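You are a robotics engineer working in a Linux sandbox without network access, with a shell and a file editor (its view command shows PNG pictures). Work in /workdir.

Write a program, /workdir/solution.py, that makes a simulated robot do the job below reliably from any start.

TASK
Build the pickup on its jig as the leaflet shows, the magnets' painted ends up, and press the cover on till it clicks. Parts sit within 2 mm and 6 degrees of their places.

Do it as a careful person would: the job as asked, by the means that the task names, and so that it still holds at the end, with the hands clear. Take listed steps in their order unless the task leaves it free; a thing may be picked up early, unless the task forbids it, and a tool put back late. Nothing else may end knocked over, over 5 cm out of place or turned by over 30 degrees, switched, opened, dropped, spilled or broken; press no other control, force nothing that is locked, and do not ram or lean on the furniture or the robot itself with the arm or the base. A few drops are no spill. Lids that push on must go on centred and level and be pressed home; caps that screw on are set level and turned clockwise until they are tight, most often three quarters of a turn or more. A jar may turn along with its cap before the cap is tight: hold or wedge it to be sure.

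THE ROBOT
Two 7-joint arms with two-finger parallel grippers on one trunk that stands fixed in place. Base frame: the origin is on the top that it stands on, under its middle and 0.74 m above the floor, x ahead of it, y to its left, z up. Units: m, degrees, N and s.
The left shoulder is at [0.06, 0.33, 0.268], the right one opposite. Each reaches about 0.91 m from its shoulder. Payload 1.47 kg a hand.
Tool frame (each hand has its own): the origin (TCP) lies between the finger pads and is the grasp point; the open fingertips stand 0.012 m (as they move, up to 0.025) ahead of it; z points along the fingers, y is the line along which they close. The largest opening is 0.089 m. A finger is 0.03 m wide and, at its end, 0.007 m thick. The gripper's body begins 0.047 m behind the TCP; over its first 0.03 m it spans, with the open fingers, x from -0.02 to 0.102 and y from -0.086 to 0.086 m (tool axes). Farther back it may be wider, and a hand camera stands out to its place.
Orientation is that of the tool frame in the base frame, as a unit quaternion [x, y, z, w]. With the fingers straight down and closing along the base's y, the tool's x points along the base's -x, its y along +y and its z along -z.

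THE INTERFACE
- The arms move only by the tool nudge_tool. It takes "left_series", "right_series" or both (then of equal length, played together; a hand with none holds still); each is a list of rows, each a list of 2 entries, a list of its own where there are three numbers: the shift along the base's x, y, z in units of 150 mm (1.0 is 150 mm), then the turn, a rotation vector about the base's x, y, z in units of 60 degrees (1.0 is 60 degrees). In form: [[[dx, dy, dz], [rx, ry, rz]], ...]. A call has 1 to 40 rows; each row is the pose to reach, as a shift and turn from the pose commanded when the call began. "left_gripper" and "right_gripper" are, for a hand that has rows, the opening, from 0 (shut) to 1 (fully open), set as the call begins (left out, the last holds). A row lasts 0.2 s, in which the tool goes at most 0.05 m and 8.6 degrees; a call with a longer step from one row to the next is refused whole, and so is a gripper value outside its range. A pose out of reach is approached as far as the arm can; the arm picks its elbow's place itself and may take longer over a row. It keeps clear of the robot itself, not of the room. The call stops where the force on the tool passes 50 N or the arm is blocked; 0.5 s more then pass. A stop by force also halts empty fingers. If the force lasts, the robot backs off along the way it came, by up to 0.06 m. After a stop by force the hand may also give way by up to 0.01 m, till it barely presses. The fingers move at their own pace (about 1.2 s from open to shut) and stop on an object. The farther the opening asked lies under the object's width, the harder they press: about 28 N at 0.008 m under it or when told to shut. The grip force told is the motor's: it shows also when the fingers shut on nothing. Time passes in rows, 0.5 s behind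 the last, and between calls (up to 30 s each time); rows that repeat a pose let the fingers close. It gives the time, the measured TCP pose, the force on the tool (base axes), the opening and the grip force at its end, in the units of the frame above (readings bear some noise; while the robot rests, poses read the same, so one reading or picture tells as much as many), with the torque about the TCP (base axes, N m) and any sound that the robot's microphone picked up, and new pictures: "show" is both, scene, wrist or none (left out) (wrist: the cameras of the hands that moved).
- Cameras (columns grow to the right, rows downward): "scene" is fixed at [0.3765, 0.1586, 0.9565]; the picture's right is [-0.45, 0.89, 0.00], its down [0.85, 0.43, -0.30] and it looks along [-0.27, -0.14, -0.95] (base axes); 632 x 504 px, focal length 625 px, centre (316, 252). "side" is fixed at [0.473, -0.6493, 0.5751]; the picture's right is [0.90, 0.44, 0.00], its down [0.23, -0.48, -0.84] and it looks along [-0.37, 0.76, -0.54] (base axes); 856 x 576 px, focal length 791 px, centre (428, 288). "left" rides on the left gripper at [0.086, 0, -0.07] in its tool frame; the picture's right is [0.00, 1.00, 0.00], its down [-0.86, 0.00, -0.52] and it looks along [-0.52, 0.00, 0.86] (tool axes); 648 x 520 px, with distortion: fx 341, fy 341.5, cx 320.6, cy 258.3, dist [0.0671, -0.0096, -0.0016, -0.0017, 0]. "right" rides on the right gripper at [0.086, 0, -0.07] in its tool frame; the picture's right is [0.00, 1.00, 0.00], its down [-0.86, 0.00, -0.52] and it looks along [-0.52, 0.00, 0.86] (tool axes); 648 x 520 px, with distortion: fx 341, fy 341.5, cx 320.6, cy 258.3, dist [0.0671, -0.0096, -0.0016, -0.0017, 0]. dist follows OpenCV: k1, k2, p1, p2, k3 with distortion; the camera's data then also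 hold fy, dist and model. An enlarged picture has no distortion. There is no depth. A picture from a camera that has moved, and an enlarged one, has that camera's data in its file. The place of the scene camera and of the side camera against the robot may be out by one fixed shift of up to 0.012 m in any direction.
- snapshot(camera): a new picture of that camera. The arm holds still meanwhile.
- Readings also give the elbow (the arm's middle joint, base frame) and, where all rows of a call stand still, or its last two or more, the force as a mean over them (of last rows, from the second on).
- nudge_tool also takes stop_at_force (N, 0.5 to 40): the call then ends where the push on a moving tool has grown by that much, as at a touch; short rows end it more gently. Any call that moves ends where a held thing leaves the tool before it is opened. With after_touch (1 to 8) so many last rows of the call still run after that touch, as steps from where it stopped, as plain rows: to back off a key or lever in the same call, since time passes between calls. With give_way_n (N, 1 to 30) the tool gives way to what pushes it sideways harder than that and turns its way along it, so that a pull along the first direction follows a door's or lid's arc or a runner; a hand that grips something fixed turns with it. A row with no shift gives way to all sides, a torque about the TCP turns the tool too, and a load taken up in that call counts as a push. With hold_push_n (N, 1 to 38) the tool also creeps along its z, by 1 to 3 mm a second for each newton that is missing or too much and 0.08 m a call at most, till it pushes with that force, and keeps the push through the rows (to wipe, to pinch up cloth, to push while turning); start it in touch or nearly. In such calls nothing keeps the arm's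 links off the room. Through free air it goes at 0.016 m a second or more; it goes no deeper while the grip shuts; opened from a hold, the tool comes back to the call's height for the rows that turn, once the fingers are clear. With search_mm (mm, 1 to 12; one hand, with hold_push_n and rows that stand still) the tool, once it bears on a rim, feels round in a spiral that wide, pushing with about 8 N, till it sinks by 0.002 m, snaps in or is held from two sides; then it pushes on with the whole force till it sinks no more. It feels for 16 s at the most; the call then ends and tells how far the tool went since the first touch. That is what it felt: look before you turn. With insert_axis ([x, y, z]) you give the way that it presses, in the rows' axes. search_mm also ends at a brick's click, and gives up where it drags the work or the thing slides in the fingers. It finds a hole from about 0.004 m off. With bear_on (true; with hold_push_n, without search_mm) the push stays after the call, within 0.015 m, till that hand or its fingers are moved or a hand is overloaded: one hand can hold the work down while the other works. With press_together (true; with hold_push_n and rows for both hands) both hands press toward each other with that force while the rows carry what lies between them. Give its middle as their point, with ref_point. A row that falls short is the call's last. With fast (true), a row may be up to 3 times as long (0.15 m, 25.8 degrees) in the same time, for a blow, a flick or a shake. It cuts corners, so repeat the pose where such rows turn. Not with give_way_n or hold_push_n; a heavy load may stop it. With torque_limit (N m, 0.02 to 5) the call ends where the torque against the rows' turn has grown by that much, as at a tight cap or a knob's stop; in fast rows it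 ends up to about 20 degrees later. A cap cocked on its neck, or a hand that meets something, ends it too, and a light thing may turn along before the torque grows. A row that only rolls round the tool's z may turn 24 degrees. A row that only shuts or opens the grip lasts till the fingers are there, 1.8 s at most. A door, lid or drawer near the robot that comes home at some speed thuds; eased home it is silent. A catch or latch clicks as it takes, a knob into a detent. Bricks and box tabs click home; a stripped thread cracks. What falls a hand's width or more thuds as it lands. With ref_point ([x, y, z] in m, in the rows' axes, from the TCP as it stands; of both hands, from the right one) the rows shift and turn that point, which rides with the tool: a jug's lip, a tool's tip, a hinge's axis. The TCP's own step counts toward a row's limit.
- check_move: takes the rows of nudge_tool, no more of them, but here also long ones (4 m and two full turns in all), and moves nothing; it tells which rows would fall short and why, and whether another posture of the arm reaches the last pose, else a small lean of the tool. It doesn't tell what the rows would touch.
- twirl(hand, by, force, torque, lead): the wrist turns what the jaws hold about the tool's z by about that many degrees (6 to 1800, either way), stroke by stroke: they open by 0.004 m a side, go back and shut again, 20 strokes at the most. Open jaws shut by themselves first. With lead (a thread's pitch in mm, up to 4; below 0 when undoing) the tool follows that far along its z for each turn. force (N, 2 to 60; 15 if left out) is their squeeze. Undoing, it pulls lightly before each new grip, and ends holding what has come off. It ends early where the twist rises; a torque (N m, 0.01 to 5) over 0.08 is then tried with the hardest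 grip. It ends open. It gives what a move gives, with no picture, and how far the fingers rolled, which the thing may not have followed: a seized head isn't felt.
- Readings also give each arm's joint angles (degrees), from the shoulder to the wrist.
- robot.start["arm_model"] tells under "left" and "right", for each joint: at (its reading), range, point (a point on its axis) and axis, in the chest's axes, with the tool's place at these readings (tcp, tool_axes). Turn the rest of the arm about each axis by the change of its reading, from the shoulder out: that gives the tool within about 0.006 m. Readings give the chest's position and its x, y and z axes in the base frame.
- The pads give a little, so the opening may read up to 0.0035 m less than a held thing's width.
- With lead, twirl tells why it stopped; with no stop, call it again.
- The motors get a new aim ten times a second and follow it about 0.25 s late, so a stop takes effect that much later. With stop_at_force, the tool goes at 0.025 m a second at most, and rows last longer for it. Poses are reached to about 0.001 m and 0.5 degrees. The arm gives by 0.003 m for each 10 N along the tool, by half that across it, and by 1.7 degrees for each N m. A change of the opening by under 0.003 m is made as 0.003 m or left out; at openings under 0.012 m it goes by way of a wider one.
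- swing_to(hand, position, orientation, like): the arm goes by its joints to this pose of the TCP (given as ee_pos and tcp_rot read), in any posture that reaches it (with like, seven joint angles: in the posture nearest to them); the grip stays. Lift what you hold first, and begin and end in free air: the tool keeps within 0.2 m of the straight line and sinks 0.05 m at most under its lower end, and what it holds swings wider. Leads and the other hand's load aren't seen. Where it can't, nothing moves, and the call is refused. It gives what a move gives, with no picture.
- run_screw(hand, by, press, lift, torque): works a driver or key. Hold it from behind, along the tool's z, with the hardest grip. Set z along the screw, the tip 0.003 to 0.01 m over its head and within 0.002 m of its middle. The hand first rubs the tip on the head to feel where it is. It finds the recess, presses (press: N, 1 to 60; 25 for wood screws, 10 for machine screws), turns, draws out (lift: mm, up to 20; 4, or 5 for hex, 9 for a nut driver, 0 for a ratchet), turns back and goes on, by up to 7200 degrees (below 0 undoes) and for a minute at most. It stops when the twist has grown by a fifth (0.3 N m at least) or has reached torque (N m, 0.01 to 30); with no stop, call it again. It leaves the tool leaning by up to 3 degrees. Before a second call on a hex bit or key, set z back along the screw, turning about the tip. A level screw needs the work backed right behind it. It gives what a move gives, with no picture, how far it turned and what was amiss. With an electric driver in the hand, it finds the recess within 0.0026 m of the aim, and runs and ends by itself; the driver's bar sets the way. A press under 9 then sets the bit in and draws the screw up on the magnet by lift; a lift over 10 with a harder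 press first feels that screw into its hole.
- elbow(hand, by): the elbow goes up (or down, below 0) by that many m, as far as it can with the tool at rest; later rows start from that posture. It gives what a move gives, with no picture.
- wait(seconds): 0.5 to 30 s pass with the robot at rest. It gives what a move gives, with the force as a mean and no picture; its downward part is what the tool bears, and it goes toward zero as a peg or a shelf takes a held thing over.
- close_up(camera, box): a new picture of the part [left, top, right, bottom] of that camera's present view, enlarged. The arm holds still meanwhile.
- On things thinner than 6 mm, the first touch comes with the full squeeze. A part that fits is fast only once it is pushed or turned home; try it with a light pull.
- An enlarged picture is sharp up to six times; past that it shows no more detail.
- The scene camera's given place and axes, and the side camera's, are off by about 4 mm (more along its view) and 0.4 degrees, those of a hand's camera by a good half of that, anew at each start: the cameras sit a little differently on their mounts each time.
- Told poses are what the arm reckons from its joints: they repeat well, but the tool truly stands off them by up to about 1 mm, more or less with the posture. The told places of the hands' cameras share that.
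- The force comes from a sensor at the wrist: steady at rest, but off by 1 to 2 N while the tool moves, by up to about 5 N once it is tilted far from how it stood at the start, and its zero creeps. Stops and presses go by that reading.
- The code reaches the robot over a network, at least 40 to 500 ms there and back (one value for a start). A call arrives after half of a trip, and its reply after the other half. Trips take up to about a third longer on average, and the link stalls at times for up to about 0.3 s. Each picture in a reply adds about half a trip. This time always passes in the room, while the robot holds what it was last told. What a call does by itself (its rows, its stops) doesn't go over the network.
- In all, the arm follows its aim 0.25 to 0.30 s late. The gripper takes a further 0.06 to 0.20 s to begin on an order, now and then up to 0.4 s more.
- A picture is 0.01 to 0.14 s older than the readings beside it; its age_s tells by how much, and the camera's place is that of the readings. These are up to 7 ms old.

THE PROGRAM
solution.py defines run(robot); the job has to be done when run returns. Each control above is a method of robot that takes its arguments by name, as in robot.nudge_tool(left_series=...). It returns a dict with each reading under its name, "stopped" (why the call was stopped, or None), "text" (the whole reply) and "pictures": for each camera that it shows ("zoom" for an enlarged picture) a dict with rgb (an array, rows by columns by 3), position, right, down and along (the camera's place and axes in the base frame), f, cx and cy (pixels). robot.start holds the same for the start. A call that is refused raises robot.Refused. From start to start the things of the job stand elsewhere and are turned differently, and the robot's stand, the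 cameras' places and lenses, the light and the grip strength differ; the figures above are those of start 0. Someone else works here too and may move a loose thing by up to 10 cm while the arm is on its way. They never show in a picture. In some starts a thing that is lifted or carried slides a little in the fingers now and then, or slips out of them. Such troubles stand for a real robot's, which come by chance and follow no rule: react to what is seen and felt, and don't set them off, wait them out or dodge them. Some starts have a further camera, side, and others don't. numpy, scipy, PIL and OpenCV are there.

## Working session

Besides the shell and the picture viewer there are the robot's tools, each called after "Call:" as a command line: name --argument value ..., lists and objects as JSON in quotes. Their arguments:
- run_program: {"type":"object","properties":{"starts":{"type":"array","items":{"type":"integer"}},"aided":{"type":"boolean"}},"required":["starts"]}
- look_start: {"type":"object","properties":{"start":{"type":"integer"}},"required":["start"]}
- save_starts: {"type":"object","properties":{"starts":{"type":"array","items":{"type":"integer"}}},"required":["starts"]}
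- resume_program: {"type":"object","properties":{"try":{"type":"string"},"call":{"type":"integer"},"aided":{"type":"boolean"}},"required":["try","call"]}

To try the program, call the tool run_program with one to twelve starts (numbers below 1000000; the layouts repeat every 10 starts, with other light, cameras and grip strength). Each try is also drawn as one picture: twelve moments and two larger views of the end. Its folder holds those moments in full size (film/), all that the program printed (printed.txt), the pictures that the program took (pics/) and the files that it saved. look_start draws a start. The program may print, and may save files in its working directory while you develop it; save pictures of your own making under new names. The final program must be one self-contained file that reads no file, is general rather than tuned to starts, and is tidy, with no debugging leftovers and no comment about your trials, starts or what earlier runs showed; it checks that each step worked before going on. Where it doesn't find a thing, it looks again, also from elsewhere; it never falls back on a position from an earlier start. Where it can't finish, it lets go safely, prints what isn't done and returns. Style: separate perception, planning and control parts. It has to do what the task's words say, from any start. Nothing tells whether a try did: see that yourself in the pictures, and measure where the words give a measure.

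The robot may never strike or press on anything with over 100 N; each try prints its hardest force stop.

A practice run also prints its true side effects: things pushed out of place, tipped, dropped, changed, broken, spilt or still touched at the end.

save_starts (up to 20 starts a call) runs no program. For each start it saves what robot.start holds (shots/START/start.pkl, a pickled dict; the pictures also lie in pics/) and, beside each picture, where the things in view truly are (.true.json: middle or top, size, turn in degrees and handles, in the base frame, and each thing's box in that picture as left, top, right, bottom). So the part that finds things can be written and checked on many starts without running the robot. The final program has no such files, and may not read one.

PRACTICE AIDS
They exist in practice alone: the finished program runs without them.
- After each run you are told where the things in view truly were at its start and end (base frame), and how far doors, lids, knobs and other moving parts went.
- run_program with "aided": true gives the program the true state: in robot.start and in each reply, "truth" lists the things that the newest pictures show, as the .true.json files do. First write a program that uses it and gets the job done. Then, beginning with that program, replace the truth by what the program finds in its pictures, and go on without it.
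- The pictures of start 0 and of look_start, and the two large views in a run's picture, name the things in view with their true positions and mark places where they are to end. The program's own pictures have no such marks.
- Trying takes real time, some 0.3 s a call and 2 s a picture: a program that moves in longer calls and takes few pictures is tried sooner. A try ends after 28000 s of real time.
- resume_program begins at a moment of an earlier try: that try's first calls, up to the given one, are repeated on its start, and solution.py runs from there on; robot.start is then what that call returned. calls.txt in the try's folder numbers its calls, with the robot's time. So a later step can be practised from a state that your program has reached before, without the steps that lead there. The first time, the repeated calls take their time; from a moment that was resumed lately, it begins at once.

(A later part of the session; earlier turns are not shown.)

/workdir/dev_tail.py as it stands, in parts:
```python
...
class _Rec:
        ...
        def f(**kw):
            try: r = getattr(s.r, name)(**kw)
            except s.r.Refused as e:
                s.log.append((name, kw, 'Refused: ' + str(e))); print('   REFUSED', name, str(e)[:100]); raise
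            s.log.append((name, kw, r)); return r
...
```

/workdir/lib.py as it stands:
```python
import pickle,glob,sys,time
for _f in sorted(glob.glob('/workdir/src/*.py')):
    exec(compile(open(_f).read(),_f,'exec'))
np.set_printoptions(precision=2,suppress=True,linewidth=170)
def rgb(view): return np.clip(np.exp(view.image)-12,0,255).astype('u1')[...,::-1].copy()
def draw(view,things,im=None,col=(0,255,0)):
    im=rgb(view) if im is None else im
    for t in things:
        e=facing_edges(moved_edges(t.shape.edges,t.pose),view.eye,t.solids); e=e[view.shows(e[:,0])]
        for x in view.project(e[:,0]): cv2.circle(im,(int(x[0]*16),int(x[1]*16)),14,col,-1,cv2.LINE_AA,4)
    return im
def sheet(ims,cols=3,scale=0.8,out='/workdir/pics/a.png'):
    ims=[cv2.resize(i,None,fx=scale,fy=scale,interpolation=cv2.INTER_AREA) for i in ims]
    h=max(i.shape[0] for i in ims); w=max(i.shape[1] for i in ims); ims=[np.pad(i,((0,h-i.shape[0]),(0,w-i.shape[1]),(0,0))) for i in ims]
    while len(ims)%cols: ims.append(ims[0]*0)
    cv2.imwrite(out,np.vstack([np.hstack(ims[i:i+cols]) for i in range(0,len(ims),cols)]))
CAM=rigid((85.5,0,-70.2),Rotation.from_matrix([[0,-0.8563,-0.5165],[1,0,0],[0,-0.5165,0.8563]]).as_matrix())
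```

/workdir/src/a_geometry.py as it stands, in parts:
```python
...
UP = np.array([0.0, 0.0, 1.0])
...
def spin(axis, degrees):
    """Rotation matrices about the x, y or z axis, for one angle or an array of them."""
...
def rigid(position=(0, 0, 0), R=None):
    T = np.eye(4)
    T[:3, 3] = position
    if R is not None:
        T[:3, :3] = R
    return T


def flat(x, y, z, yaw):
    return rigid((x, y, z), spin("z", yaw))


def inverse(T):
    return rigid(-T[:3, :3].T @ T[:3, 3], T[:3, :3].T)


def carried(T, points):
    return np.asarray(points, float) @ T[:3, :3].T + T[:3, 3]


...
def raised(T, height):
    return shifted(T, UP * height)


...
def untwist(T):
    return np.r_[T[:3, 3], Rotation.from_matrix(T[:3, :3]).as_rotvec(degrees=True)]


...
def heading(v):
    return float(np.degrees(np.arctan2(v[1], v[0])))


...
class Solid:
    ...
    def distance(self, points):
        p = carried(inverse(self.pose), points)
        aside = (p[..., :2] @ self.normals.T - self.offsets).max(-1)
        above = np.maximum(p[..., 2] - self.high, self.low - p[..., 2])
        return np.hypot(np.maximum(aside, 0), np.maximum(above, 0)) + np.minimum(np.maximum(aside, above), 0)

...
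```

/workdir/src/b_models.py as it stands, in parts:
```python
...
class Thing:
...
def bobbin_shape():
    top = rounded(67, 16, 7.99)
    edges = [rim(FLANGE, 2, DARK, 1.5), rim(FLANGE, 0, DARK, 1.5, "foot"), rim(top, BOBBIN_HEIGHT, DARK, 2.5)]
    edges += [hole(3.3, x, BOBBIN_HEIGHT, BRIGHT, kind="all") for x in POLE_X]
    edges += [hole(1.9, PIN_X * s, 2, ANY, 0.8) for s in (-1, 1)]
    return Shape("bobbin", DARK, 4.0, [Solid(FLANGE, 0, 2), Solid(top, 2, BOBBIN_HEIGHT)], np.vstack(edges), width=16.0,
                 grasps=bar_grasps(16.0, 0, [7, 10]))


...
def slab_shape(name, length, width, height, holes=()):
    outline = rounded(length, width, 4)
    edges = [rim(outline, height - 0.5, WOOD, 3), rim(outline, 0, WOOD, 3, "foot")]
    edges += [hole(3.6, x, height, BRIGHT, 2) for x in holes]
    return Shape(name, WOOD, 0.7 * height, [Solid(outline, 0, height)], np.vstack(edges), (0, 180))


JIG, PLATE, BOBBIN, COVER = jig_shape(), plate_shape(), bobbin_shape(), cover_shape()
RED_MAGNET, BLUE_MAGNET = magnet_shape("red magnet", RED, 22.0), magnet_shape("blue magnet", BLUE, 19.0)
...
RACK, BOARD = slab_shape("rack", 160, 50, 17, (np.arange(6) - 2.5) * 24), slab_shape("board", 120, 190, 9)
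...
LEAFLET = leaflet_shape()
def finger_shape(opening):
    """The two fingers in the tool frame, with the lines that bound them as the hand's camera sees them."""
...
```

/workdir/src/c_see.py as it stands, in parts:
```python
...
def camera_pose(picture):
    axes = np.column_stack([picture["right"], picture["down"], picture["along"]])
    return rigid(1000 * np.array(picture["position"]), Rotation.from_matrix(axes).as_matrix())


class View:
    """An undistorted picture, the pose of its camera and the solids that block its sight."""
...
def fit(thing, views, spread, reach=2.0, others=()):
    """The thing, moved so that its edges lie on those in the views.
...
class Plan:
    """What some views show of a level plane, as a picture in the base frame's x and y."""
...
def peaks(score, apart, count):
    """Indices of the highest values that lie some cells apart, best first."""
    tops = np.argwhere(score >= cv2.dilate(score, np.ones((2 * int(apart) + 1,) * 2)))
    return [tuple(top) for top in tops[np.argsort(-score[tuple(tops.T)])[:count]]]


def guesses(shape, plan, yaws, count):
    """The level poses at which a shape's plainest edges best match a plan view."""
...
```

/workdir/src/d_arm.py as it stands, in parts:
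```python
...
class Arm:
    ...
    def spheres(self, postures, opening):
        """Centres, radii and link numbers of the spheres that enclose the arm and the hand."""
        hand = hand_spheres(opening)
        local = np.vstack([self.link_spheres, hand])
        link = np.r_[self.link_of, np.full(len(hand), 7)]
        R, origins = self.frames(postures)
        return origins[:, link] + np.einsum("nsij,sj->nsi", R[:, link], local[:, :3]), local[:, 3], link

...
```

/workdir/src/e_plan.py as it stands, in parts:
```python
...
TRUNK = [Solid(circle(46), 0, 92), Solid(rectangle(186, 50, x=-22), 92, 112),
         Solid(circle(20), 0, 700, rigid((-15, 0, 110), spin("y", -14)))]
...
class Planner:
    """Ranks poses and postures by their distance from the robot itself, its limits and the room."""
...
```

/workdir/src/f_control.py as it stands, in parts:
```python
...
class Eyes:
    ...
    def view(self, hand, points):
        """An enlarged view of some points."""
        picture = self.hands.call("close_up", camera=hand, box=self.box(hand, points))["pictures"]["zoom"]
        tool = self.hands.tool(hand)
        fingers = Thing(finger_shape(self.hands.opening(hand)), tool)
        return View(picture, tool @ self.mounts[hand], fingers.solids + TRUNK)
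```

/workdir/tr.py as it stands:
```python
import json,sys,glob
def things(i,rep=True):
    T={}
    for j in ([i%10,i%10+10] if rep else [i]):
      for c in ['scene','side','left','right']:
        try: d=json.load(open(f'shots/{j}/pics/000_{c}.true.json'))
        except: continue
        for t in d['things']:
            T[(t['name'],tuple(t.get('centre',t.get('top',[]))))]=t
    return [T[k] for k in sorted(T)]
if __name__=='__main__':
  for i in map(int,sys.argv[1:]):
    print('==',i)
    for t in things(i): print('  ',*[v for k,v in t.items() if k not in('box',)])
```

```bash
cd /workdir && cat > t2.py <<'E'
exec(open('/workdir/lib.py').read())
S,L=pickle.load(open('runs/016_start0/rec.pkl','rb')); P=Planner(S)
for n,k,r in L[9:]:
    if n=='swing_to' and isinstance(r,dict):
        q=np.array(r['left_joint angles']); print(np.round(k['position'],3),np.round(k['like']),'->',r['left_ee_pos'],q,r['stopped'],r['left_force'])
        c,rad,link=P.arms['left'].spheres(q,89)
        for j,s in enumerate(TRUNK):
            d=s.distance(c[0])-rad; print('    trunk',j,d.min().round(),link[d.argmin()],c[0][d.argmin()])
E
python3 t2.py
```

```text
[-0.15 -0.8   0.71] [150.  35. 120.  75.   0.  60.   0.] -> [-0.1531, 0.7986, 0.7121] [147.9  33.3 119.5  75.4   3.6  59.7  -2.1] None [0.2, 0.1, -0.1]
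    trunk 0 244.0 0 [ 59.97 329.99  27.8 ]
    trunk 1 259.0 0 [ 59.97 329.99 110.3 ]
    trunk 2 214.0 2 [-33.05 271.64 434.96]
[-0.27 -0.03  0.35] [144.  27.  -0.  63. -22. 117. 138.] -> [-0.3386, 0.5818, 0.513] [127.8  28.6  99.1  73.1   0.5  96.8   9.5] stopped (left hand): the force on the tool passed its limit at 51 N (the readings are from after the stop); the commanded pose is now the measured one [1.3, 0.0, -0.1]
    trunk 0 244.0 0 [ 59.97 329.99  27.8 ]
    trunk 1 259.0 0 [ 59.97 329.99 110.3 ]
    trunk 2 160.0 4 [-98.59 224.35 503.03]
[ 0.09 -0.03  0.35] [141. -38. -57. 119.   3.  84. -90.] -> [-0.3489, 0.5727, 0.4903] [121.4  22.8  99.3  78.    0.7  93.7   0.6] stopped (left hand): the force on the tool passed its limit at 50 N (the readings are from after the stop); the commanded pose is now the measured one [5.6, -3.1, 2.2]
    trunk 0 244.0 0 [ 59.97 329.99  27.8 ]
    trunk 1 259.0 0 [ 59.97 329.99 110.3 ]
    trunk 2 170.0 4 [-72.99 228.67 520.16]
[ 0.09 -0.03  0.35] [  84.  -16.  -17.  117.   27.   92. -114.] -> [-0.3121, 0.5167, 0.4224] [100.9  12.  101.   89.   14.3 102.1 -16.2] stopped (left hand): the arm was blocked; the commanded pose is now the measured one [-0.1, -0.1, 0.0]
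    trunk 0 244.0 0 [ 59.97 329.99  27.8 ]
    trunk 1 259.0 0 [ 59.97 329.99 110.3 ]
    trunk 2 192.0 4 [-20.6  239.66 545.25]
[ 0.09 -0.03  0.35] [-33.  44. 121. 119.  -3.  84. -84.] -> [0.0928, -0.0292, 0.3493] [-31.6  46.1 120.7 118.5  -4.5  84.4 -82.4] None [-0.2, 0.2, 0.2]
    trunk 0 244.0 0 [ 59.97 329.99  27.8 ]
    trunk 1 241.0 7 [101.74  19.25 363.06]
    trunk 2 116.0 7 [ 54.65 -25.4  469.9 ]
```

View /workdir/runs/016_start0/film.png

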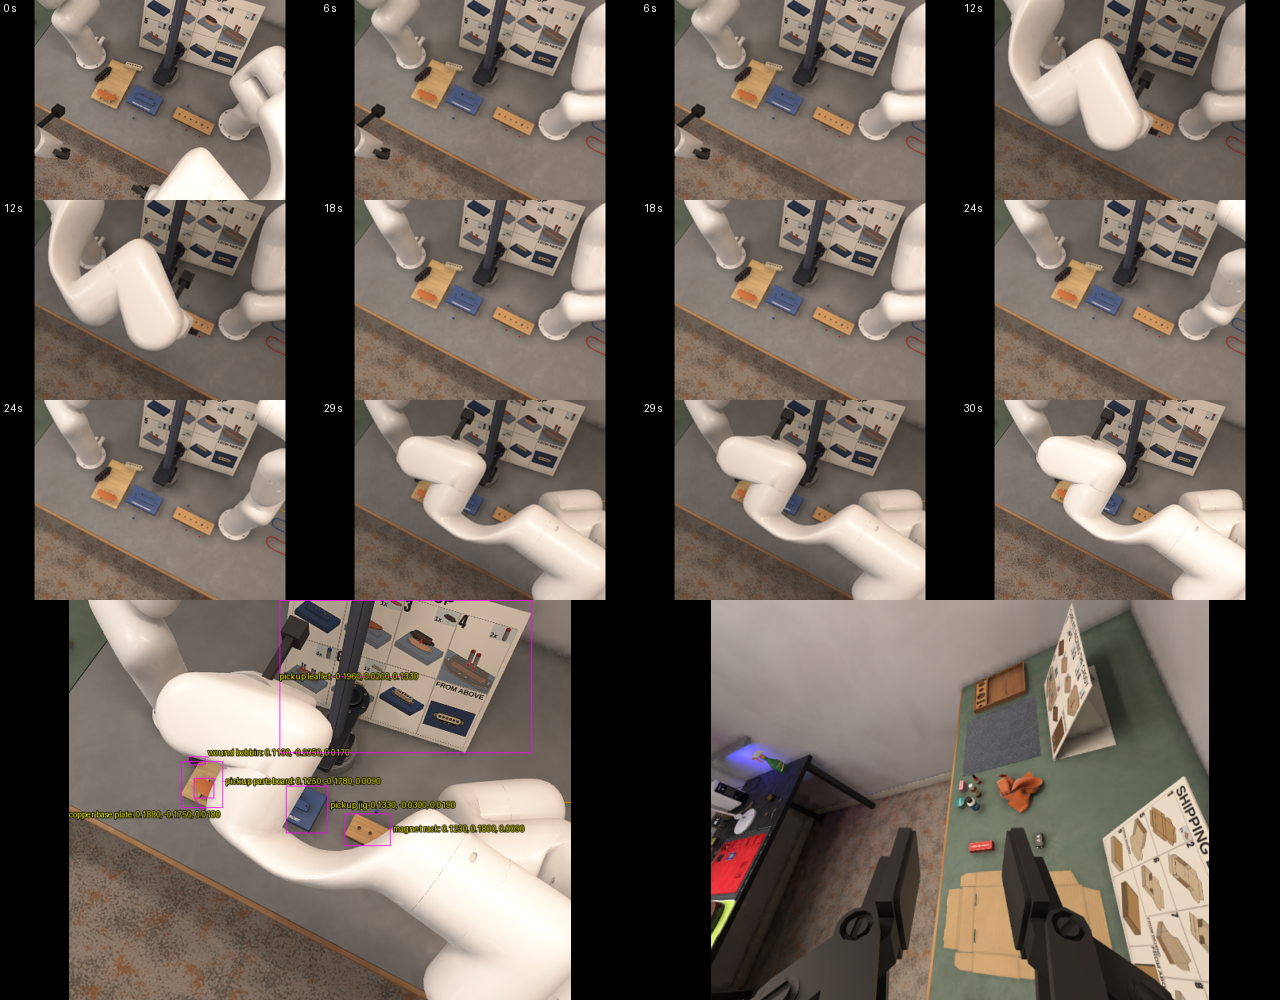

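```bash
cd /workdir && cat >> lib.py <<'E'
class Replay:
    """Feeds recorded replies to the program's classes, in order."""
    class Refused(Exception): pass
    def __init__(s,path): s.start,s.log=pickle.load(open(path,'rb')); s.i=0
def tool_of(r,h): return rigid(1000*np.array(r[h+'_ee_pos']),Rotation.from_quat(r[h+'_tcp_rot']).as_matrix())
def shots(path):
    """(hand, picture, tool, opening, truth, index) of every close_up of a record"""
    S,L=pickle.load(open(path,'rb')); out=[]
    for i,(n,k,r) in enumerate(L):
        if n=='close_up' and isinstance(r,dict):
            h=k['camera']; out.append((h,r['pictures']['zoom'],tool_of(r,h),1000*r[h+'_grip_width'],r.get('truth'),i))
    return S,out
def mount0(S,h): return inverse(tool_of(S,h))@camera_pose(S['pictures'][h])
def mkview(shot,mount):
    h,p,T,w=shot[:4]; return View(p,T@mount,Thing(finger_shape(w),T).solids+TRUNK)
E
cat > t3.py <<'E'
exec(open('/workdir/lib.py').read())
ims=[]
for i in (0,7):
    S,sh=shots(f'runs/016_start{i}/rec.pkl')
    ims+=[s[1]['rgb'][...,::-1] for k,s in enumerate(sh) if k!=5]
sheet(ims,4,0.62)
E
python3 t3.py
```

```text
Traceback (most recent call last):
  File "/workdir/t3.py", line 4, in <module>
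    S,sh=shots(f'runs/016_start{i}/rec.pkl')
         ~~~~~^^^^^^^^^^^^^^^^^^^^^^^^^^^^^^
  File "<string>", line 28, in shots
  File "<string>", line 22, in tool_of
KeyError: 'right_ee_pos'
```

```bash
cd /workdir && python3 - <<'E'
exec(open('/workdir/lib.py').read())
S,L=pickle.load(open('runs/016_start7/rec.pkl','rb'))
last=S
for n,k,r in L:
    if n=='close_up':
        p=r['pictures']['zoom']; h=k['camera']
        print(list(r.keys()),r['text'][:100].replace('\n','|'),p['age_s'] if 'age_s' in p else None)
        print('   ',untwist(inverse(mount0(S,h))@inverse(tool_of(last,h))@camera_pose(p)),p['position'],p['along'],last[h+'_tcp_rot'],last[h+'_ee_pos'])
    else: last=r
E
```

```text
['stopped', 'text', '2.33 times; it has an f, cx and cy of its own', 'truth', 'pictures'] 2.33 times; it has an f, cx and cy of its own 0.046
    [-0.18 -0.17 -0.17 -0.08  0.04 -0.05] [ 0.18 -0.17  0.48] [ 0.26 -0.   -0.96] [0.002, 0.99, 0.001, -0.138] [0.2433, -0.1703, 0.3888]
['stopped', 'text', '1.87 times; it has an f, cx and cy of its own', 'truth', 'pictures'] 1.87 times; it has an f, cx and cy of its own 0.048
    [-0.18 -0.17 -0.17 -0.08  0.04 -0.05] [ 0.18 -0.17  0.48] [ 0.26 -0.   -0.96] [0.002, 0.99, 0.001, -0.138] [0.2433, -0.1703, 0.3888]
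['stopped', 'text', '1.87 times; it has an f, cx and cy of its own', 'truth', 'pictures'] 1.87 times; it has an f, cx and cy of its own 0.04
    [-0.18 -0.17 -0.17 -0.08  0.04 -0.05] [ 0.18 -0.17  0.48] [ 0.26 -0.   -0.96] [0.002, 0.99, 0.001, -0.138] [0.2433, -0.1703, 0.3888]
['stopped', 'text', '1.88 times; it has an f, cx and cy of its own', 'truth', 'pictures'] 1.88 times; it has an f, cx and cy of its own 0.022
    [-0.46  0.05 -0.21 -0.08  0.12  0.04] [0.18 0.12 0.48] [ 0.26 -0.   -0.96] [-0.001, 0.99, -0.001, -0.138] [0.243, 0.1198, 0.3889]
['stopped', 'text', '1.88 times; it has an f, cx and cy of its own', 'truth', 'pictures'] 1.88 times; it has an f, cx and cy of its own 0.024
    [-0.56  0.17 -0.28 -0.09  0.15  0.05] [0.18 0.12 0.48] [ 0.26 -0.   -0.96] [-0.001, 0.99, -0.001, -0.138] [0.243, 0.1198, 0.3889]
['stopped', 'text', '2.35 times; it has an f, cx and cy of its own', 'truth', 'pictures'] 2.35 times; it has an f, cx and cy of its own 0.028
    [-0.42 -1.11 -0.34 -0.01  0.15  0.16] [ 0.39 -0.02  0.48] [-0.26 -0.   -0.96] [0.99, -0.001, 0.138, 0.002] [0.3246, -0.02, 0.3882]
['stopped', 'text', '1.40 times; it has an f, cx and cy of its own', 'truth', 'pictures'] 1.40 times; it has an f, cx and cy of its own 0.027
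    [-0.42 -1.11 -0.34 -0.01  0.15  0.16] [ 0.39 -0.02  0.48] [-0.26 -0.   -0.96] [0.99, -0.001, 0.138, 0.002] [0.3246, -0.02, 0.3882]
```

```bash
cd /workdir && python3 - <<'E'
s=open('lib.py').read()
s=s.replace("""    S,L=pickle.load(open(path,'rb')); out=[]
    for i,(n,k,r) in enumerate(L):
        if n=='close_up' and isinstance(r,dict):
            h=k['camera']; out.append((h,r['pictures']['zoom'],tool_of(r,h),1000*r[h+'_grip_width'],r.get('truth'),i))
""","""    S,L=pickle.load(open(path,'rb')); out=[]; R=dict(S)
    for i,(n,k,r) in enumerate(L):
        if isinstance(r,dict): R.update(r)
        if n=='close_up' and isinstance(r,dict):
            h=k['camera']; out.append((h,r['pictures']['zoom'],tool_of(R,h),1000*R[h+'_grip_width'],r.get('truth'),i))
""")
open('lib.py','w').write(s)
E
python3 t3.py
```

```text
(no output)
```

View /workdir/pics/a.png

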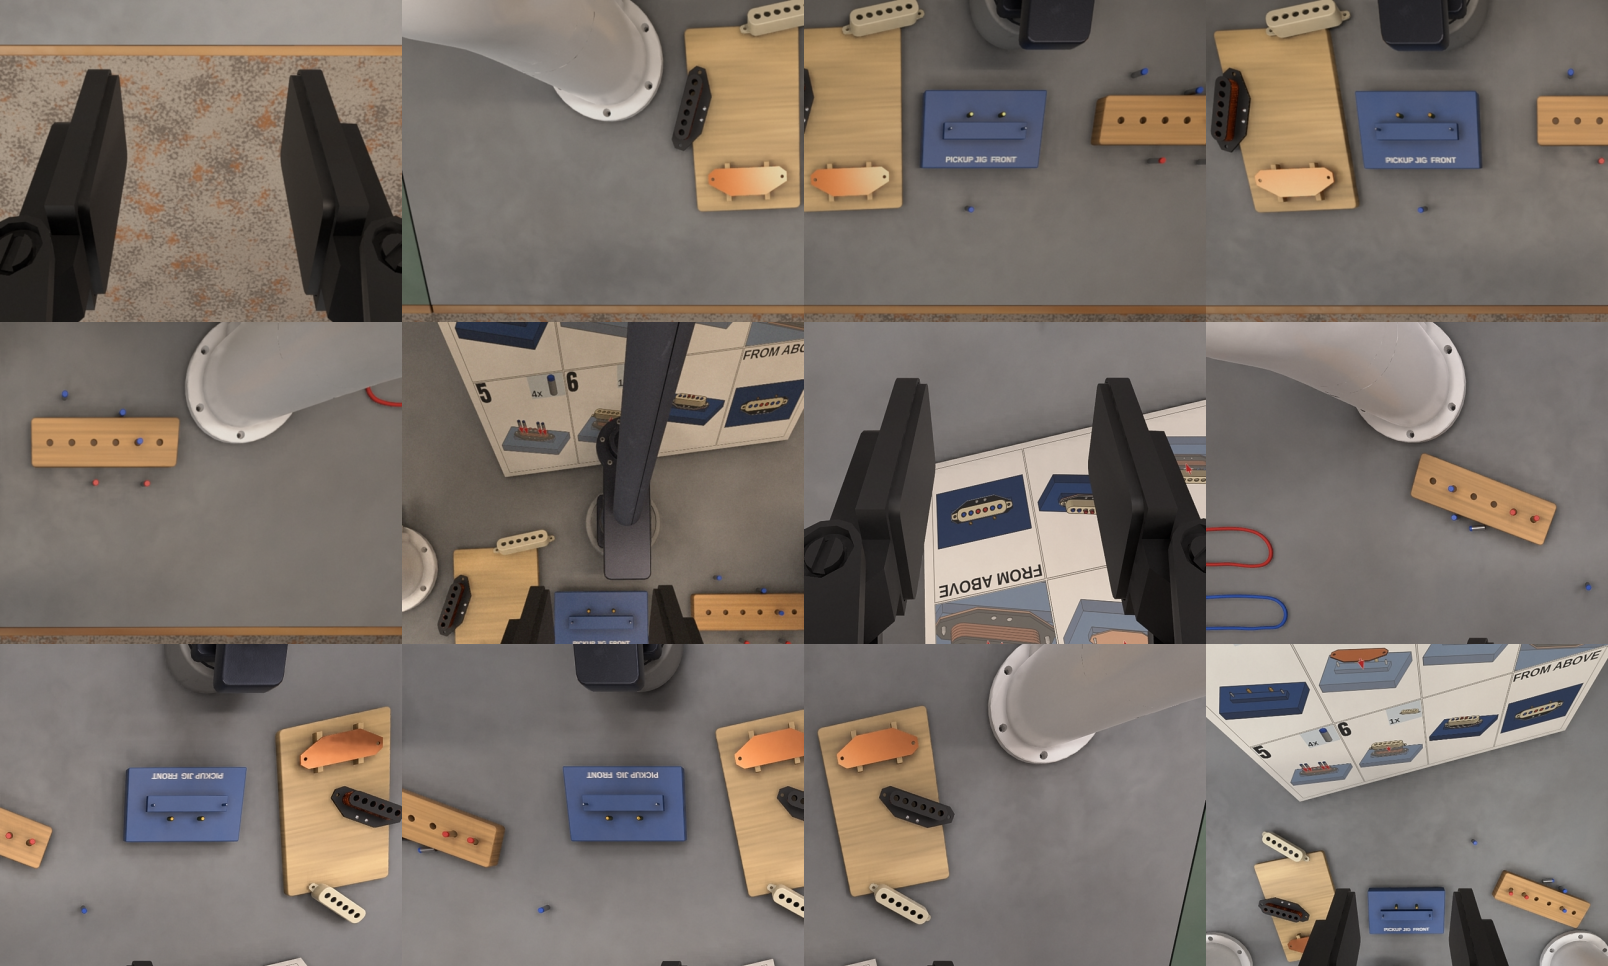

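```bash
cd /workdir && sed -i 's/return Shape("bobbin", DARK, 4.0,/return Shape("bobbin", DARK, 2.0,/' src/b_models.py && cat > t4.py <<'E'
exec(open('/workdir/lib.py').read())
def calibrate(shot,mount):
    h,p,T,w=shot[:4]; v=View(p,T@mount); shape=finger_shape(w)
    fits=[fit(Thing(shape,T@rigid(s)),[v],(3,3,4,.25,.25,.25),2.5) for s in [(0,0,0),(3,0,2),(-3,0,-2),(0,3,0),(0,-3,0),(3,0,-3),(-3,0,3)]]
    b=max(fits,key=lambda t:t.support)
    return inverse(b.pose)@v.pose,b,[round(f.support,2) for f in fits],v
if __name__=='__main__':
  ims=[]; M={}
  for i in range(10):
    S,sh=shots(f'runs/016_start{i}/rec.pkl')
    for k in (0,5):
        h=sh[k][0]; t0=time.time(); m,b,sup,v=calibrate(sh[k],mount0(S,h)); M[i,h]=m
        print(i,h,sh[k][3],'told',untwist(inverse(CAM)@mount0(S,h)),'cal',untwist(inverse(CAM)@m),sup,round(time.time()-t0,2))
        if i<3: ims.append(draw(v,[b]))
  pickle.dump(M,open('mounts.pkl','wb')); sheet(ims,3,0.8)
E
python3 t4.py
```

```text
0 right 40.300000000000004 told [-0.44  0.32  0.16 -0.1  -0.09  0.04] cal [-1.26 -0.67 -1.   -0.24 -0.25 -0.07] [0.99, 0.67, 0.99, 0.99, 0.26, 0.99, 0.99] 0.13
0 left 39.6 told [-0.7  -0.05 -1.08 -0.04 -0.06  0.05] cal [-0.04 -0.53 -4.86 -0.14  0.13  0.38] [1.0, 1.0, 1.0, 0.27, 0.58, 1.0, 1.0] 0.12
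1 right 40.2 told [ 0.   -0.43 -0.26 -0.12  0.02  0.08] cal [-0.18  0.91  2.54 -0.35 -0.15  0.06] [0.98, 0.98, 0.47, 0.58, 0.48, 0.98, 0.51] 0.12
1 left 40.599999999999994 told [ 0.6   0.22 -0.83 -0.13  0.08  0.06] cal [ 0.96 -0.54  0.47 -0.36  0.15  0.25] [1.0, 1.0, 1.0, 0.18, 1.0, 1.0, 1.0] 0.11
2 right 39.6 told [ 0.05 -0.56 -0.27 -0.13 -0.   -0.04] cal [ 2.04  0.16  1.73 -0.28 -0.17 -0.15] [1.0, 1.0, 0.41, 0.25, 1.0, 1.0, 0.41] 0.13
2 left 39.9 told [ 0.84  0.12 -0.98 -0.09  0.01 -0.12] cal [-0.87 -1.11  2.65 -0.16  0.25 -0.29] [1.0, 1.0, 1.0, 1.0, 0.18, 1.0, 1.0] 0.12
3 right 40.300000000000004 told [-0.47 -0.07 -0.01 -0.05  0.05  0.04] cal [ 0.22 -1.05  1.25 -0.29 -0.2   0.01] [0.96, 0.96, 0.96, 0.36, 0.32, 0.95, 0.96] 0.06
3 left 40.0 told [-0.4  -0.39 -1.29 -0.1   0.09  0.08] cal [-2.19 -1.02 -1.62 -0.21  0.06  0.08] [0.99, 0.48, 0.99, 0.99, 0.23, 0.34, 0.99] 0.07
4 right 40.0 told [-0.03 -0.34 -0.21 -0.12 -0.02  0.08] cal [-1.52 -3.1  -0.98 -0.28  0.01 -0.06] [0.99, 0.99, 0.99, 0.99, 0.28, 0.99, 0.99] 0.07
4 left 39.6 told [ 0.51  0.03 -0.71 -0.13 -0.03  0.05] cal [ 1.45  0.18  4.52 -0.29  0.03 -0.06] [0.98, 0.98, 0.54, 0.26, 0.45, 0.98, 0.55] 0.07
5 right 40.0 told [ 0.31 -0.14 -0.23  0.06  0.03  0.09] cal [-0.53  1.48  0.11 -0.21 -0.15 -0.08] [0.99, 0.99, 0.44, 0.98, 0.3, 0.99, 0.51] 0.07
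5 left 39.699999999999996 told [ 0.4   1.12 -0.49  0.03 -0.01  0.13] cal [ 1.5   1.03 -1.42 -0.18  0.25 -0.28] [1.0, 0.77, 0.54, 0.38, 0.98, 0.53, 0.49] 0.07
6 right 40.300000000000004 told [-0.5  -0.33  0.15  0.02  0.02  0.05] cal [ 0.25  1.78  4.28 -0.27 -0.15  0.27] [0.99, 0.99, 0.42, 0.35, 0.43, 0.99, 0.46] 0.07
6 left 40.300000000000004 told [ 0.   -0.37 -1.51  0.03  0.03  0.08] cal [-0.56  0.37  4.44 -0.23  0.06  0.01] [0.96, 0.96, 0.48, 0.41, 0.42, 0.96, 0.37] 0.07
7 right 40.5 told [ 0.54 -0.3   0.15  0.06 -0.18  0.06] cal [-1.92  1.79 -1.8  -0.17  0.01  0.02] [0.98, 0.98, 0.38, 0.98, 0.19, 0.41, 0.4] 0.12
7 left 39.6 told [ 0.3   0.76 -0.48  0.01 -0.11 -0.02] cal [ 1.36  0.61 -3.   -0.23 -0.09  0.1 ] [0.99, 0.99, 0.99, 0.28, 0.99, 0.99, 0.99] 0.07
8 right 40.0 told [ 0.4   0.58  0.    0.08 -0.03  0.01] cal [-0.62  0.06 -0.01 -0.21  0.04  0.04] [0.99, 0.99, 0.99, 0.99, 0.35, 0.99, 0.99] 0.08
8 left 40.4 told [-0.5   0.6  -0.49  0.01 -0.02  0.02] cal [-0.77 -0.47  0.74 -0.29  0.05 -0.1 ] [1.0, 1.0, 1.0, 0.31, 0.34, 1.0, 1.0] 0.08
9 right 40.300000000000004 told [-0.06  0.02 -0.22  0.06  0.02 -0.05] cal [ 2.41 -0.95 -2.31 -0.13  0.09  0.03] [0.49, 0.27, 0.48, 0.24, 0.99, 0.35, 0.56] 0.08
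9 left 40.300000000000004 told [-0.66  0.08 -0.8   0.   -0.02 -0.03] cal [ 0.48 -1.94  0.02 -0.14  0.26  0.34] [1.0, 0.85, 1.0, 0.31, 1.0, 1.0, 1.0] 0.07
```

```bash
cd /workdir && cat > src/c_see2.py <<'E'


# ======================================================================================
# Perception: finding the things of the job
# ======================================================================================

def best_of(things):
    return max(things, key=lambda thing: thing.support, default=None)


def solids_of(things):
    return [solid for thing in things for solid in thing.solids]


def true_mount(view, tool, opening):
    """The camera's pose on its hand, from how it sees the fingers; None if they are not plain to see."""
    shape = finger_shape(opening)
    fingers = best_of(fit(Thing(shape, tool @ rigid(shift)), [view], (3, 3, 4, 0.25, 0.25, 0.25), 2.5)
                      for shift in itertools.product((0, -3.5, 3.5), repeat=3))
    return inverse(fingers.pose) @ view.pose if fingers.support > 0.8 else None


def find_fixture(shape, views, near=None, radius=600.0, yaws=None):
    """A large thing that stands level on the table."""
    yaws = np.arange(0, 360 / len(shape.turns), 3.0) if yaws is None else yaws
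    poses = guesses(shape, Plan(views, shape.level, 2.5, near, radius), yaws, 3)
    poses += [pose @ flat(0, 0, 0, 180) for pose in poses if shape is JIG]
    return best_of(fit(Thing(shape, pose), views, (5, 5, 2, 0.3, 0.3, 3), 4.0) for pose in poses)


def find_part(shape, views, near=None, radius=600.0, floor=10.0):
    """The plate, the bobbin or the cover, lying level or propped on an edge."""
    plan = Plan(views, floor + shape.level, 1.5, near, radius)
    spread = (4, 4, 8, 12, 6, 4)
    level = [fit(Thing(shape, raised(pose, 0)), views, spread, 3.0)
             for pose in guesses(shape, plan, np.arange(0, 360 / len(shape.turns), 4.0), 4)]
    best = best_of(level)
    if best.support < 0.8:
        pivot = rigid(UP * shape.level)
        tilts = [pivot @ rigid(R=spin("x", roll) @ spin("y", pitch)) @ inverse(pivot)
                 for roll in (-26, 0, 26) for pitch in (-9, 0, 9)]
        best = best_of([best] + [fit(Thing(shape, best.pose @ tilt), views, spread, 3.0) for tilt in tilts])
    return best


CAP_TONES = {RED_MAGNET: np.array([1, -1.5, 0.5]), BLUE_MAGNET: np.array([-1, 0, 1])}


def cap_spots(shape, plan, count):
    """Points of a plan view at which a dot of a magnet's paint stands out from all round it, with its contrast."""
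    paint = cv2.GaussianBlur(plan.image @ CAP_TONES[shape].astype(np.float32), (0, 0), 1.2 / plan.cell)
    span = np.arange(-int(8 / plan.cell), int(8 / plan.cell) + 1) * plan.cell
    ring = np.abs(np.hypot(span[:, None], span) - 6.5) < 0.6 * plan.cell
    contrast = (paint - cv2.dilate(paint, ring.astype(np.uint8))) * cv2.erode(plan.seen.astype(np.uint8), np.ones((7, 7)))
    return [(plan.points[top], contrast[top]) for top in peaks(contrast, 4 / plan.cell, count) if contrast[top] > 0.1]
E
cat > t5.py <<'E'
exec(open('/workdir/lib.py').read())
from tr import things
M=pickle.load(open('mounts.pkl','rb'))
NAME={PLATE:'copper base plate',BOBBIN:'wound bobbin',COVER:'pickup cover',JIG:'pickup jig',RACK:'magnet rack',BOARD:'pickup parts board',RED_MAGNET:'red-tipped pole magnet',BLUE_MAGNET:'blue-tipped pole magnet',LEAFLET:'pickup leaflet'}
def load(i):
    S,sh=shots(f'runs/016_start{i}/rec.pkl'); V=[mkview(s,M[i,s[0]]) for s in sh]
    TT={}
    for s in sh:
        for t in s[4]:
            if 'yaw' in t: TT[t['name'],tuple(np.round(t['centre'],2))]=t
    return V,list(TT.values())
def err(t,TT):
    c=t.middle if t.shape not in (PLATE,BOBBIN) else t.middle-4*t.pose[:3,1]
    if t.shape is LEAFLET: c=carried(t.pose,(0,96,133))
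    cand=[x for x in TT if x['name']==NAME[t.shape]]
    if not cand: return f'{c.round()} no truth'
    x=min(cand,key=lambda x:np.linalg.norm(np.array(x['centre'])*1e3-c)); per=360/len(t.shape.turns)
    return f"{(c-np.array(x['centre'])*1e3).round(1)} yaw {(heading(t.pose[:3,0])-x['yaw']+per/2)%per-per/2:.1f} tilt {t.tilt:.0f}/{x['tilt']}"
if __name__=='__main__':
  for i in range(10):
    V,TT=load(i); print('==',i)
    for shape in (JIG,RACK,BOARD,PLATE,BOBBIN,COVER):
        t0=time.time(); f=find_fixture if shape in (JIG,RACK,BOARD) else find_part
        ts=[f(shape,g) for g in (V[1:3],V[3:5])]
        print(f'{shape.name:10s}',' | '.join(f'{t.support:.2f} '+(err(t,TT) if t.support>0.3 else '') for t in ts),round(time.time()-t0,1))
E
python3 t5.py
```

```text
== 0
jig        0.75 [ 1.  -1.9 -0. ] yaw 0.0 tilt 0/0 | 0.85 [ 1.7 -2.1 -0.6] yaw 0.1 tilt 0/0 2.7Traceback (most recent call last):
  File "/workdir/t5.py", line 24, in <module>
    ts=[f(shape,g) for g in (V[1:3],V[3:5])]
        ~^^^^^^^^^
  File "/workdir/src/c_see2.py", line 26, in find_fixture
    poses = guesses(shape, Plan(views, shape.level, 2.5, near, radius), yaws, 3)
  File "/workdir/src/c_see.py", line 161, in guesses
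    half = int(np.linalg.norm(edges[:, 0, :2], axis=1).max() / plan.cell) + 2
               ~~~~~~~~~~~~~~~~~~~~~~~~~~~~~~~~~~~~~~~~~~~^^
    return umr_maximum(a, axis, None, out, keepdims, initial, where)
ValueError: zero-size array to reduction operation maximum which has no identity
```

```bash
cd /workdir && sed -i 's/return Shape(name, WOOD, 0.7 \* height,/return Shape(name, WOOD, height,/' src/b_models.py && python3 t5.py
```

```text
== 0
jig        0.75 [ 1.  -1.9 -0. ] yaw 0.0 tilt 0/0 | 0.85 [ 1.7 -2.1 -0.6] yaw 0.1 tilt 0/0 2.8
rack       0.63 [ 0.3 -4.  -2.8] yaw 0.2 tilt 0/0 | 0.80 [ 1.1 -2.3 -0.9] yaw 0.2 tilt 0/0 1.4
board      0.81 [ 1.3 -1.6 -3.5] yaw 0.4 tilt 0/0 | 0.53 [-14.3  -3.1  -3.7] yaw 0.4 tilt 0/0 1.3
base plate 0.94 [ 0.9 -1.4  4.9] yaw 0.4 tilt 8/0 | 0.60 [160.1 223.8   5.7] yaw 5.1 tilt 56/0 6.4
bobbin     0.76 [ 0.6 -1.7 -0.6] yaw 0.1 tilt 1/0 | 0.51 [ -1.  -11.1  -1.4] yaw -178.8 tilt 2/0 5.7
cover      0.96 [ 0.5 -1.7  0.2] yaw -0.0 tilt 25/25 | 0.87 [ 2.7 -0.5  4.4] yaw -0.5 tilt 25/25 2.3
== 1
jig        0.75 [-2.   0.3  1.1] yaw 0.1 tilt 1/0 | 0.85 [-1.6  1.4  0.6] yaw 0.0 tilt 0/0 2.3
rack       0.98 [-1.7  0.8  1.6] yaw 0.0 tilt 0/0 | 0.57 [-15.7 436.9  -1.5] yaw -87.5 tilt 0/0 1.2
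board      0.96 [-3.   0.5 -2.9] yaw 0.4 tilt 0/0 | 0.97 [-2.4  0.8 -3.7] yaw 0.5 tilt 1/0 1.2
base plate 0.48 [  47.5 -367.7  -28.9] yaw 178.1 tilt 8/0 | 0.97 [-1.6  1.1  6.3] yaw 0.1 tilt 3/0 6.5
bobbin     0.71 [-2.7  3.  -6. ] yaw 0.5 tilt 2/0 | 0.77 [-2.2  0.1 -5.4] yaw 0.4 tilt 2/0 7.3
cover      0.78 [  2.   11.3 -22.3] yaw 1.7 tilt 10/0 | 0.74 [  1.1  -2.7 -12.8] yaw 0.0 tilt 6/0 2.9
== 2
jig        0.84 [ 5.4 -0.1 -2.2] yaw -0.0 tilt 1/0 | 0.84 [ 4.7 -0.3 -3. ] yaw -0.2 tilt 0/0 2.5
rack       0.98 [ 5.1 -0.7  0.2] yaw -0.2 tilt 0/0 | 0.67 [ 4.5 -6.1  1.5] yaw -0.1 tilt 1/0 1.4
board      0.42 [ 5.7 -5.  -5.2] yaw -0.5 tilt 0/0 | 0.91 [ 4.7  0.1 -4.5] yaw -0.4 tilt 1/0 1.3
base plate 0.41 [ 144.3 -738.4  -18.1] yaw -178.5 tilt 62/0 | 0.91 [ 5.5 -0.6  7.7] yaw 0.1 tilt 8/0 6.5
bobbin     0.64 [ 5.1 -2.6 -0.5] yaw 0.8 tilt 3/0 | 0.76 [ 4.9  0.6 -4.4] yaw 0.3 tilt 2/0 6.1
cover      0.88 [ 5.8 -2.1  2.2] yaw 0.2 tilt 9/9 | 0.85 [5.3 0.2 2.7] yaw -0.1 tilt 9/9 2.3
== 3
jig        0.85 [-1.3  2.3 -0.8] yaw 0.1 tilt 0/0 | 0.75 [-1.8 -0.2 -1.1] yaw 0.0 tilt 1/0 2.5
rack       1.00 [-1.3  1.5 -0.3] yaw -0.0 tilt 0/0 | 0.42 [-1.8 66.5  1. ] yaw -0.1 tilt 0/0 1.4
board      0.91 [-1.6  1.6 -2.2] yaw -0.0 tilt 0/0 | 0.88 [-2.1  0.6 -3.8] yaw -0.0 tilt 0/0 1.1
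base plate 0.97 [-1.  -0.3  5.6] yaw 0.1 tilt 1/0 | 0.95 [-1.6  0.7  2.9] yaw 0.4 tilt 4/0 6.2
bobbin     0.73 [-1.5  3.9 -0.5] yaw -0.0 tilt 1/0 | 0.95 [-2.   1.3 -1.7] yaw -0.1 tilt 0/0 6.4
cover      0.93 [-1.1  2.5  0.2] yaw 0.4 tilt 30/30 | 0.90 [-1.6  0.1 -1.9] yaw 0.3 tilt 30/30 2.6
== 4
jig        0.88 [ 1.3 -0.  -1.9] yaw 0.1 tilt 1/0 | 0.79 [ 1.9 -1.3 -1.4] yaw -0.1 tilt 0/0 2.8
rack       0.97 [ 1.5 -0.9  0.9] yaw 0.0 tilt 0/0 | 0.70 [  2.  -30.    3.1] yaw -0.0 tilt 0/0 1.5
board      0.97 [ 1.5 -1.7 -4.5] yaw -0.3 tilt 0/0 | 0.76 [ 2.3 -2.  -4. ] yaw -0.3 tilt 0/0 1.5
base plate 0.90 [ 1.8 -2.2  1.3] yaw -0.3 tilt 3/0 | 0.88 [ 2.6 -1.2  2.1] yaw 0.2 tilt 4/0 7.9
bobbin     0.69 [ 1.4  2.3 -6. ] yaw -0.3 tilt 1/0 | 0.81 [ 2.2 -1.3 -4.2] yaw -0.4 tilt 0/0 7.2
cover      0.78 [ 3.2  5.4 -8.4] yaw -0.2 tilt 3/0 | 0.71 [ 3.9 -1.  -4.9] yaw -0.4 tilt 1/0 3.3
== 5
jig        0.74 [-1.6 -1.6 -0.1] yaw 0.1 tilt 1/0 | 0.74 [-3.  -2.7 -0.6] yaw 0.1 tilt 1/0 2.4
rack       0.92 [-1.3 -1.6  0.9] yaw -0.3 tilt 0/0 | 0.53 [-19.7 414.3  -1.7] yaw 88.0 tilt 0/0 1.2
board      0.97 [-1.6 -1.  -4.9] yaw -0.0 tilt 1/0 | 0.96 [-2.9 -1.3 -4.5] yaw 0.0 tilt 0/0 1.2
base plate 0.45 [  56.5 -351.2  -22. ] yaw -177.9 tilt 17/0 | 0.99 [-2.8 -2.   0.2] yaw 0.1 tilt 0/0 8.1
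bobbin     0.82 [-1.4 -1.8  0.6] yaw 0.0 tilt 1/0 | 0.93 [-2.7 -1.2  0.2] yaw 0.1 tilt 0/0 7.7
cover      0.80 [  1.    5.6 -14.7] yaw 0.3 tilt 5/0 | 0.84 [-2.1 -2.3 -5.5] yaw -0.1 tilt 1/0 2.6
== 6
jig        0.82 [ 2.9  0.3 -1.1] yaw 0.1 tilt 1/0 | 0.84 [ 1.9 -1.1 -1.3] yaw 0.1 tilt 0/0 2.6
rack       0.99 [ 3.1 -0.3 -0.3] yaw 0.0 tilt 0/0 | 0.75 [ 2.4 -8.1  1. ] yaw 0.1 tilt 1/0 2.0
board      0.85 [ 2.5 -0.1 -4.7] yaw -0.1 tilt 0/0 | 0.93 [ 1.4 -0.2 -4.6] yaw -0.1 tilt 0/0 1.8
base plate 0.68 [ 3.4 -4.2  5.9] yaw -0.6 tilt 5/0 | 0.98 [ 1.4 -0.4  1.3] yaw 0.1 tilt 2/0 7.8
bobbin     0.89 [ 2.3 -0.3 -0.6] yaw -0.1 tilt 0/0 | 0.93 [ 1.3 -0.4 -0.6] yaw -0.1 tilt 0/0 7.1
cover      0.95 [ 3.7  2.7 -3.5] yaw 0.3 tilt 8/9 | 0.85 [ 3.5  0.3 -6. ] yaw 0.5 tilt 7/9 3.0
== 7
jig        0.87 [ 3.3 -1.1 -0.6] yaw 0.1 tilt 0/0 | 0.83 [ 2.7 -2.   0.3] yaw 0.1 tilt 0/0 3.9
rack       0.94 [ 3.6 -1.1  0.7] yaw 0.0 tilt 0/0 | 0.64 [4.8 2.5 1.6] yaw 0.2 tilt 0/0 1.4
board      0.89 [ 3.5 -1.5 -4.3] yaw 0.5 tilt 0/0 | 0.89 [ 2.7 -1.4 -3.4] yaw 0.5 tilt 0/0 1.3
base plate 0.96 [ 4.  -3.3  2.2] yaw 0.5 tilt 2/0 | 0.97 [ 3.1 -2.   2.7] yaw 0.7 tilt 3/0 7.2
bobbin     0.76 [ 3.5 -3.1  1. ] yaw -0.0 tilt 0/0 | 0.88 [ 2.5 -1.9 -0.2] yaw -0.0 tilt 0/0 8.2
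cover      0.91 [ 4.2  1.2 -3.2] yaw -0.2 tilt 11/10 | 0.87 [ 3.4 -1.3 -1.8] yaw 0.0 tilt 10/10 3.6
== 8
jig        0.68 [-1.4  0.3  0.7] yaw 0.0 tilt 1/0 | 0.69 [-1.5  4.8  0.2] yaw 0.0 tilt 0/0 4.2
rack       0.97 [-1.4  1.   1.6] yaw -0.0 tilt 0/0 | 0.56 [-20.7 437.9   0.7] yaw 86.3 tilt 0/0 1.7
board      0.97 [-1.7  0.5 -3.3] yaw 0.3 tilt 1/0 | 0.97 [-1.7  1.1 -3.9] yaw 0.3 tilt 1/0 1.5
base plate 0.97 [-1.2 -0.6  3.9] yaw 0.5 tilt 2/0 | 0.97 [-0.9  2.   4.9] yaw 0.1 tilt 2/0 7.9
bobbin     0.70 [-1.7  1.8 -3.7] yaw 0.2 tilt 1/0 | 0.78 [-1.6  0.8 -1.4] yaw 0.3 tilt 1/0 6.6
cover      0.94 [-0.5  0.8 -3.3] yaw -0.4 tilt 0/0 | 0.94 [-0.3 -1.2 -4.2] yaw -0.5 tilt 0/0 3.3
== 9
jig        0.73 [-2.4  1.2 -1.4] yaw 0.1 tilt 0/0 | 0.72 [-1.8 -0.8 -0.8] yaw -0.0 tilt 1/0 3.9
rack       0.99 [-2.1  0.4 -0.6] yaw 0.1 tilt 0/0 | 0.46 [-2.  15.   0.9] yaw -0.1 tilt 0/0 1.8
board      0.94 [-2.7  0.5 -3.3] yaw 0.0 tilt 0/0 | 0.95 [-1.9 -0.2 -3.9] yaw -0.1 tilt 0/0 1.4
base plate 0.98 [-2.2 -0.8  3.9] yaw 0.1 tilt 1/0 | 0.98 [-1.5 -0.3  2.2] yaw -0.2 tilt 1/0 7.7
bobbin     0.72 [-2.5  1.9 -1.9] yaw -0.1 tilt 1/0 | 0.93 [-1.7 -0.3 -1.3] yaw -0.1 tilt 1/0 7.8
cover      0.97 [-1.8  2.7 -2.6] yaw -0.0 tilt 7/7 | 0.91 [-0.6 -0.3 -4.4] yaw -0.0 tilt 8/7 2.8
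```

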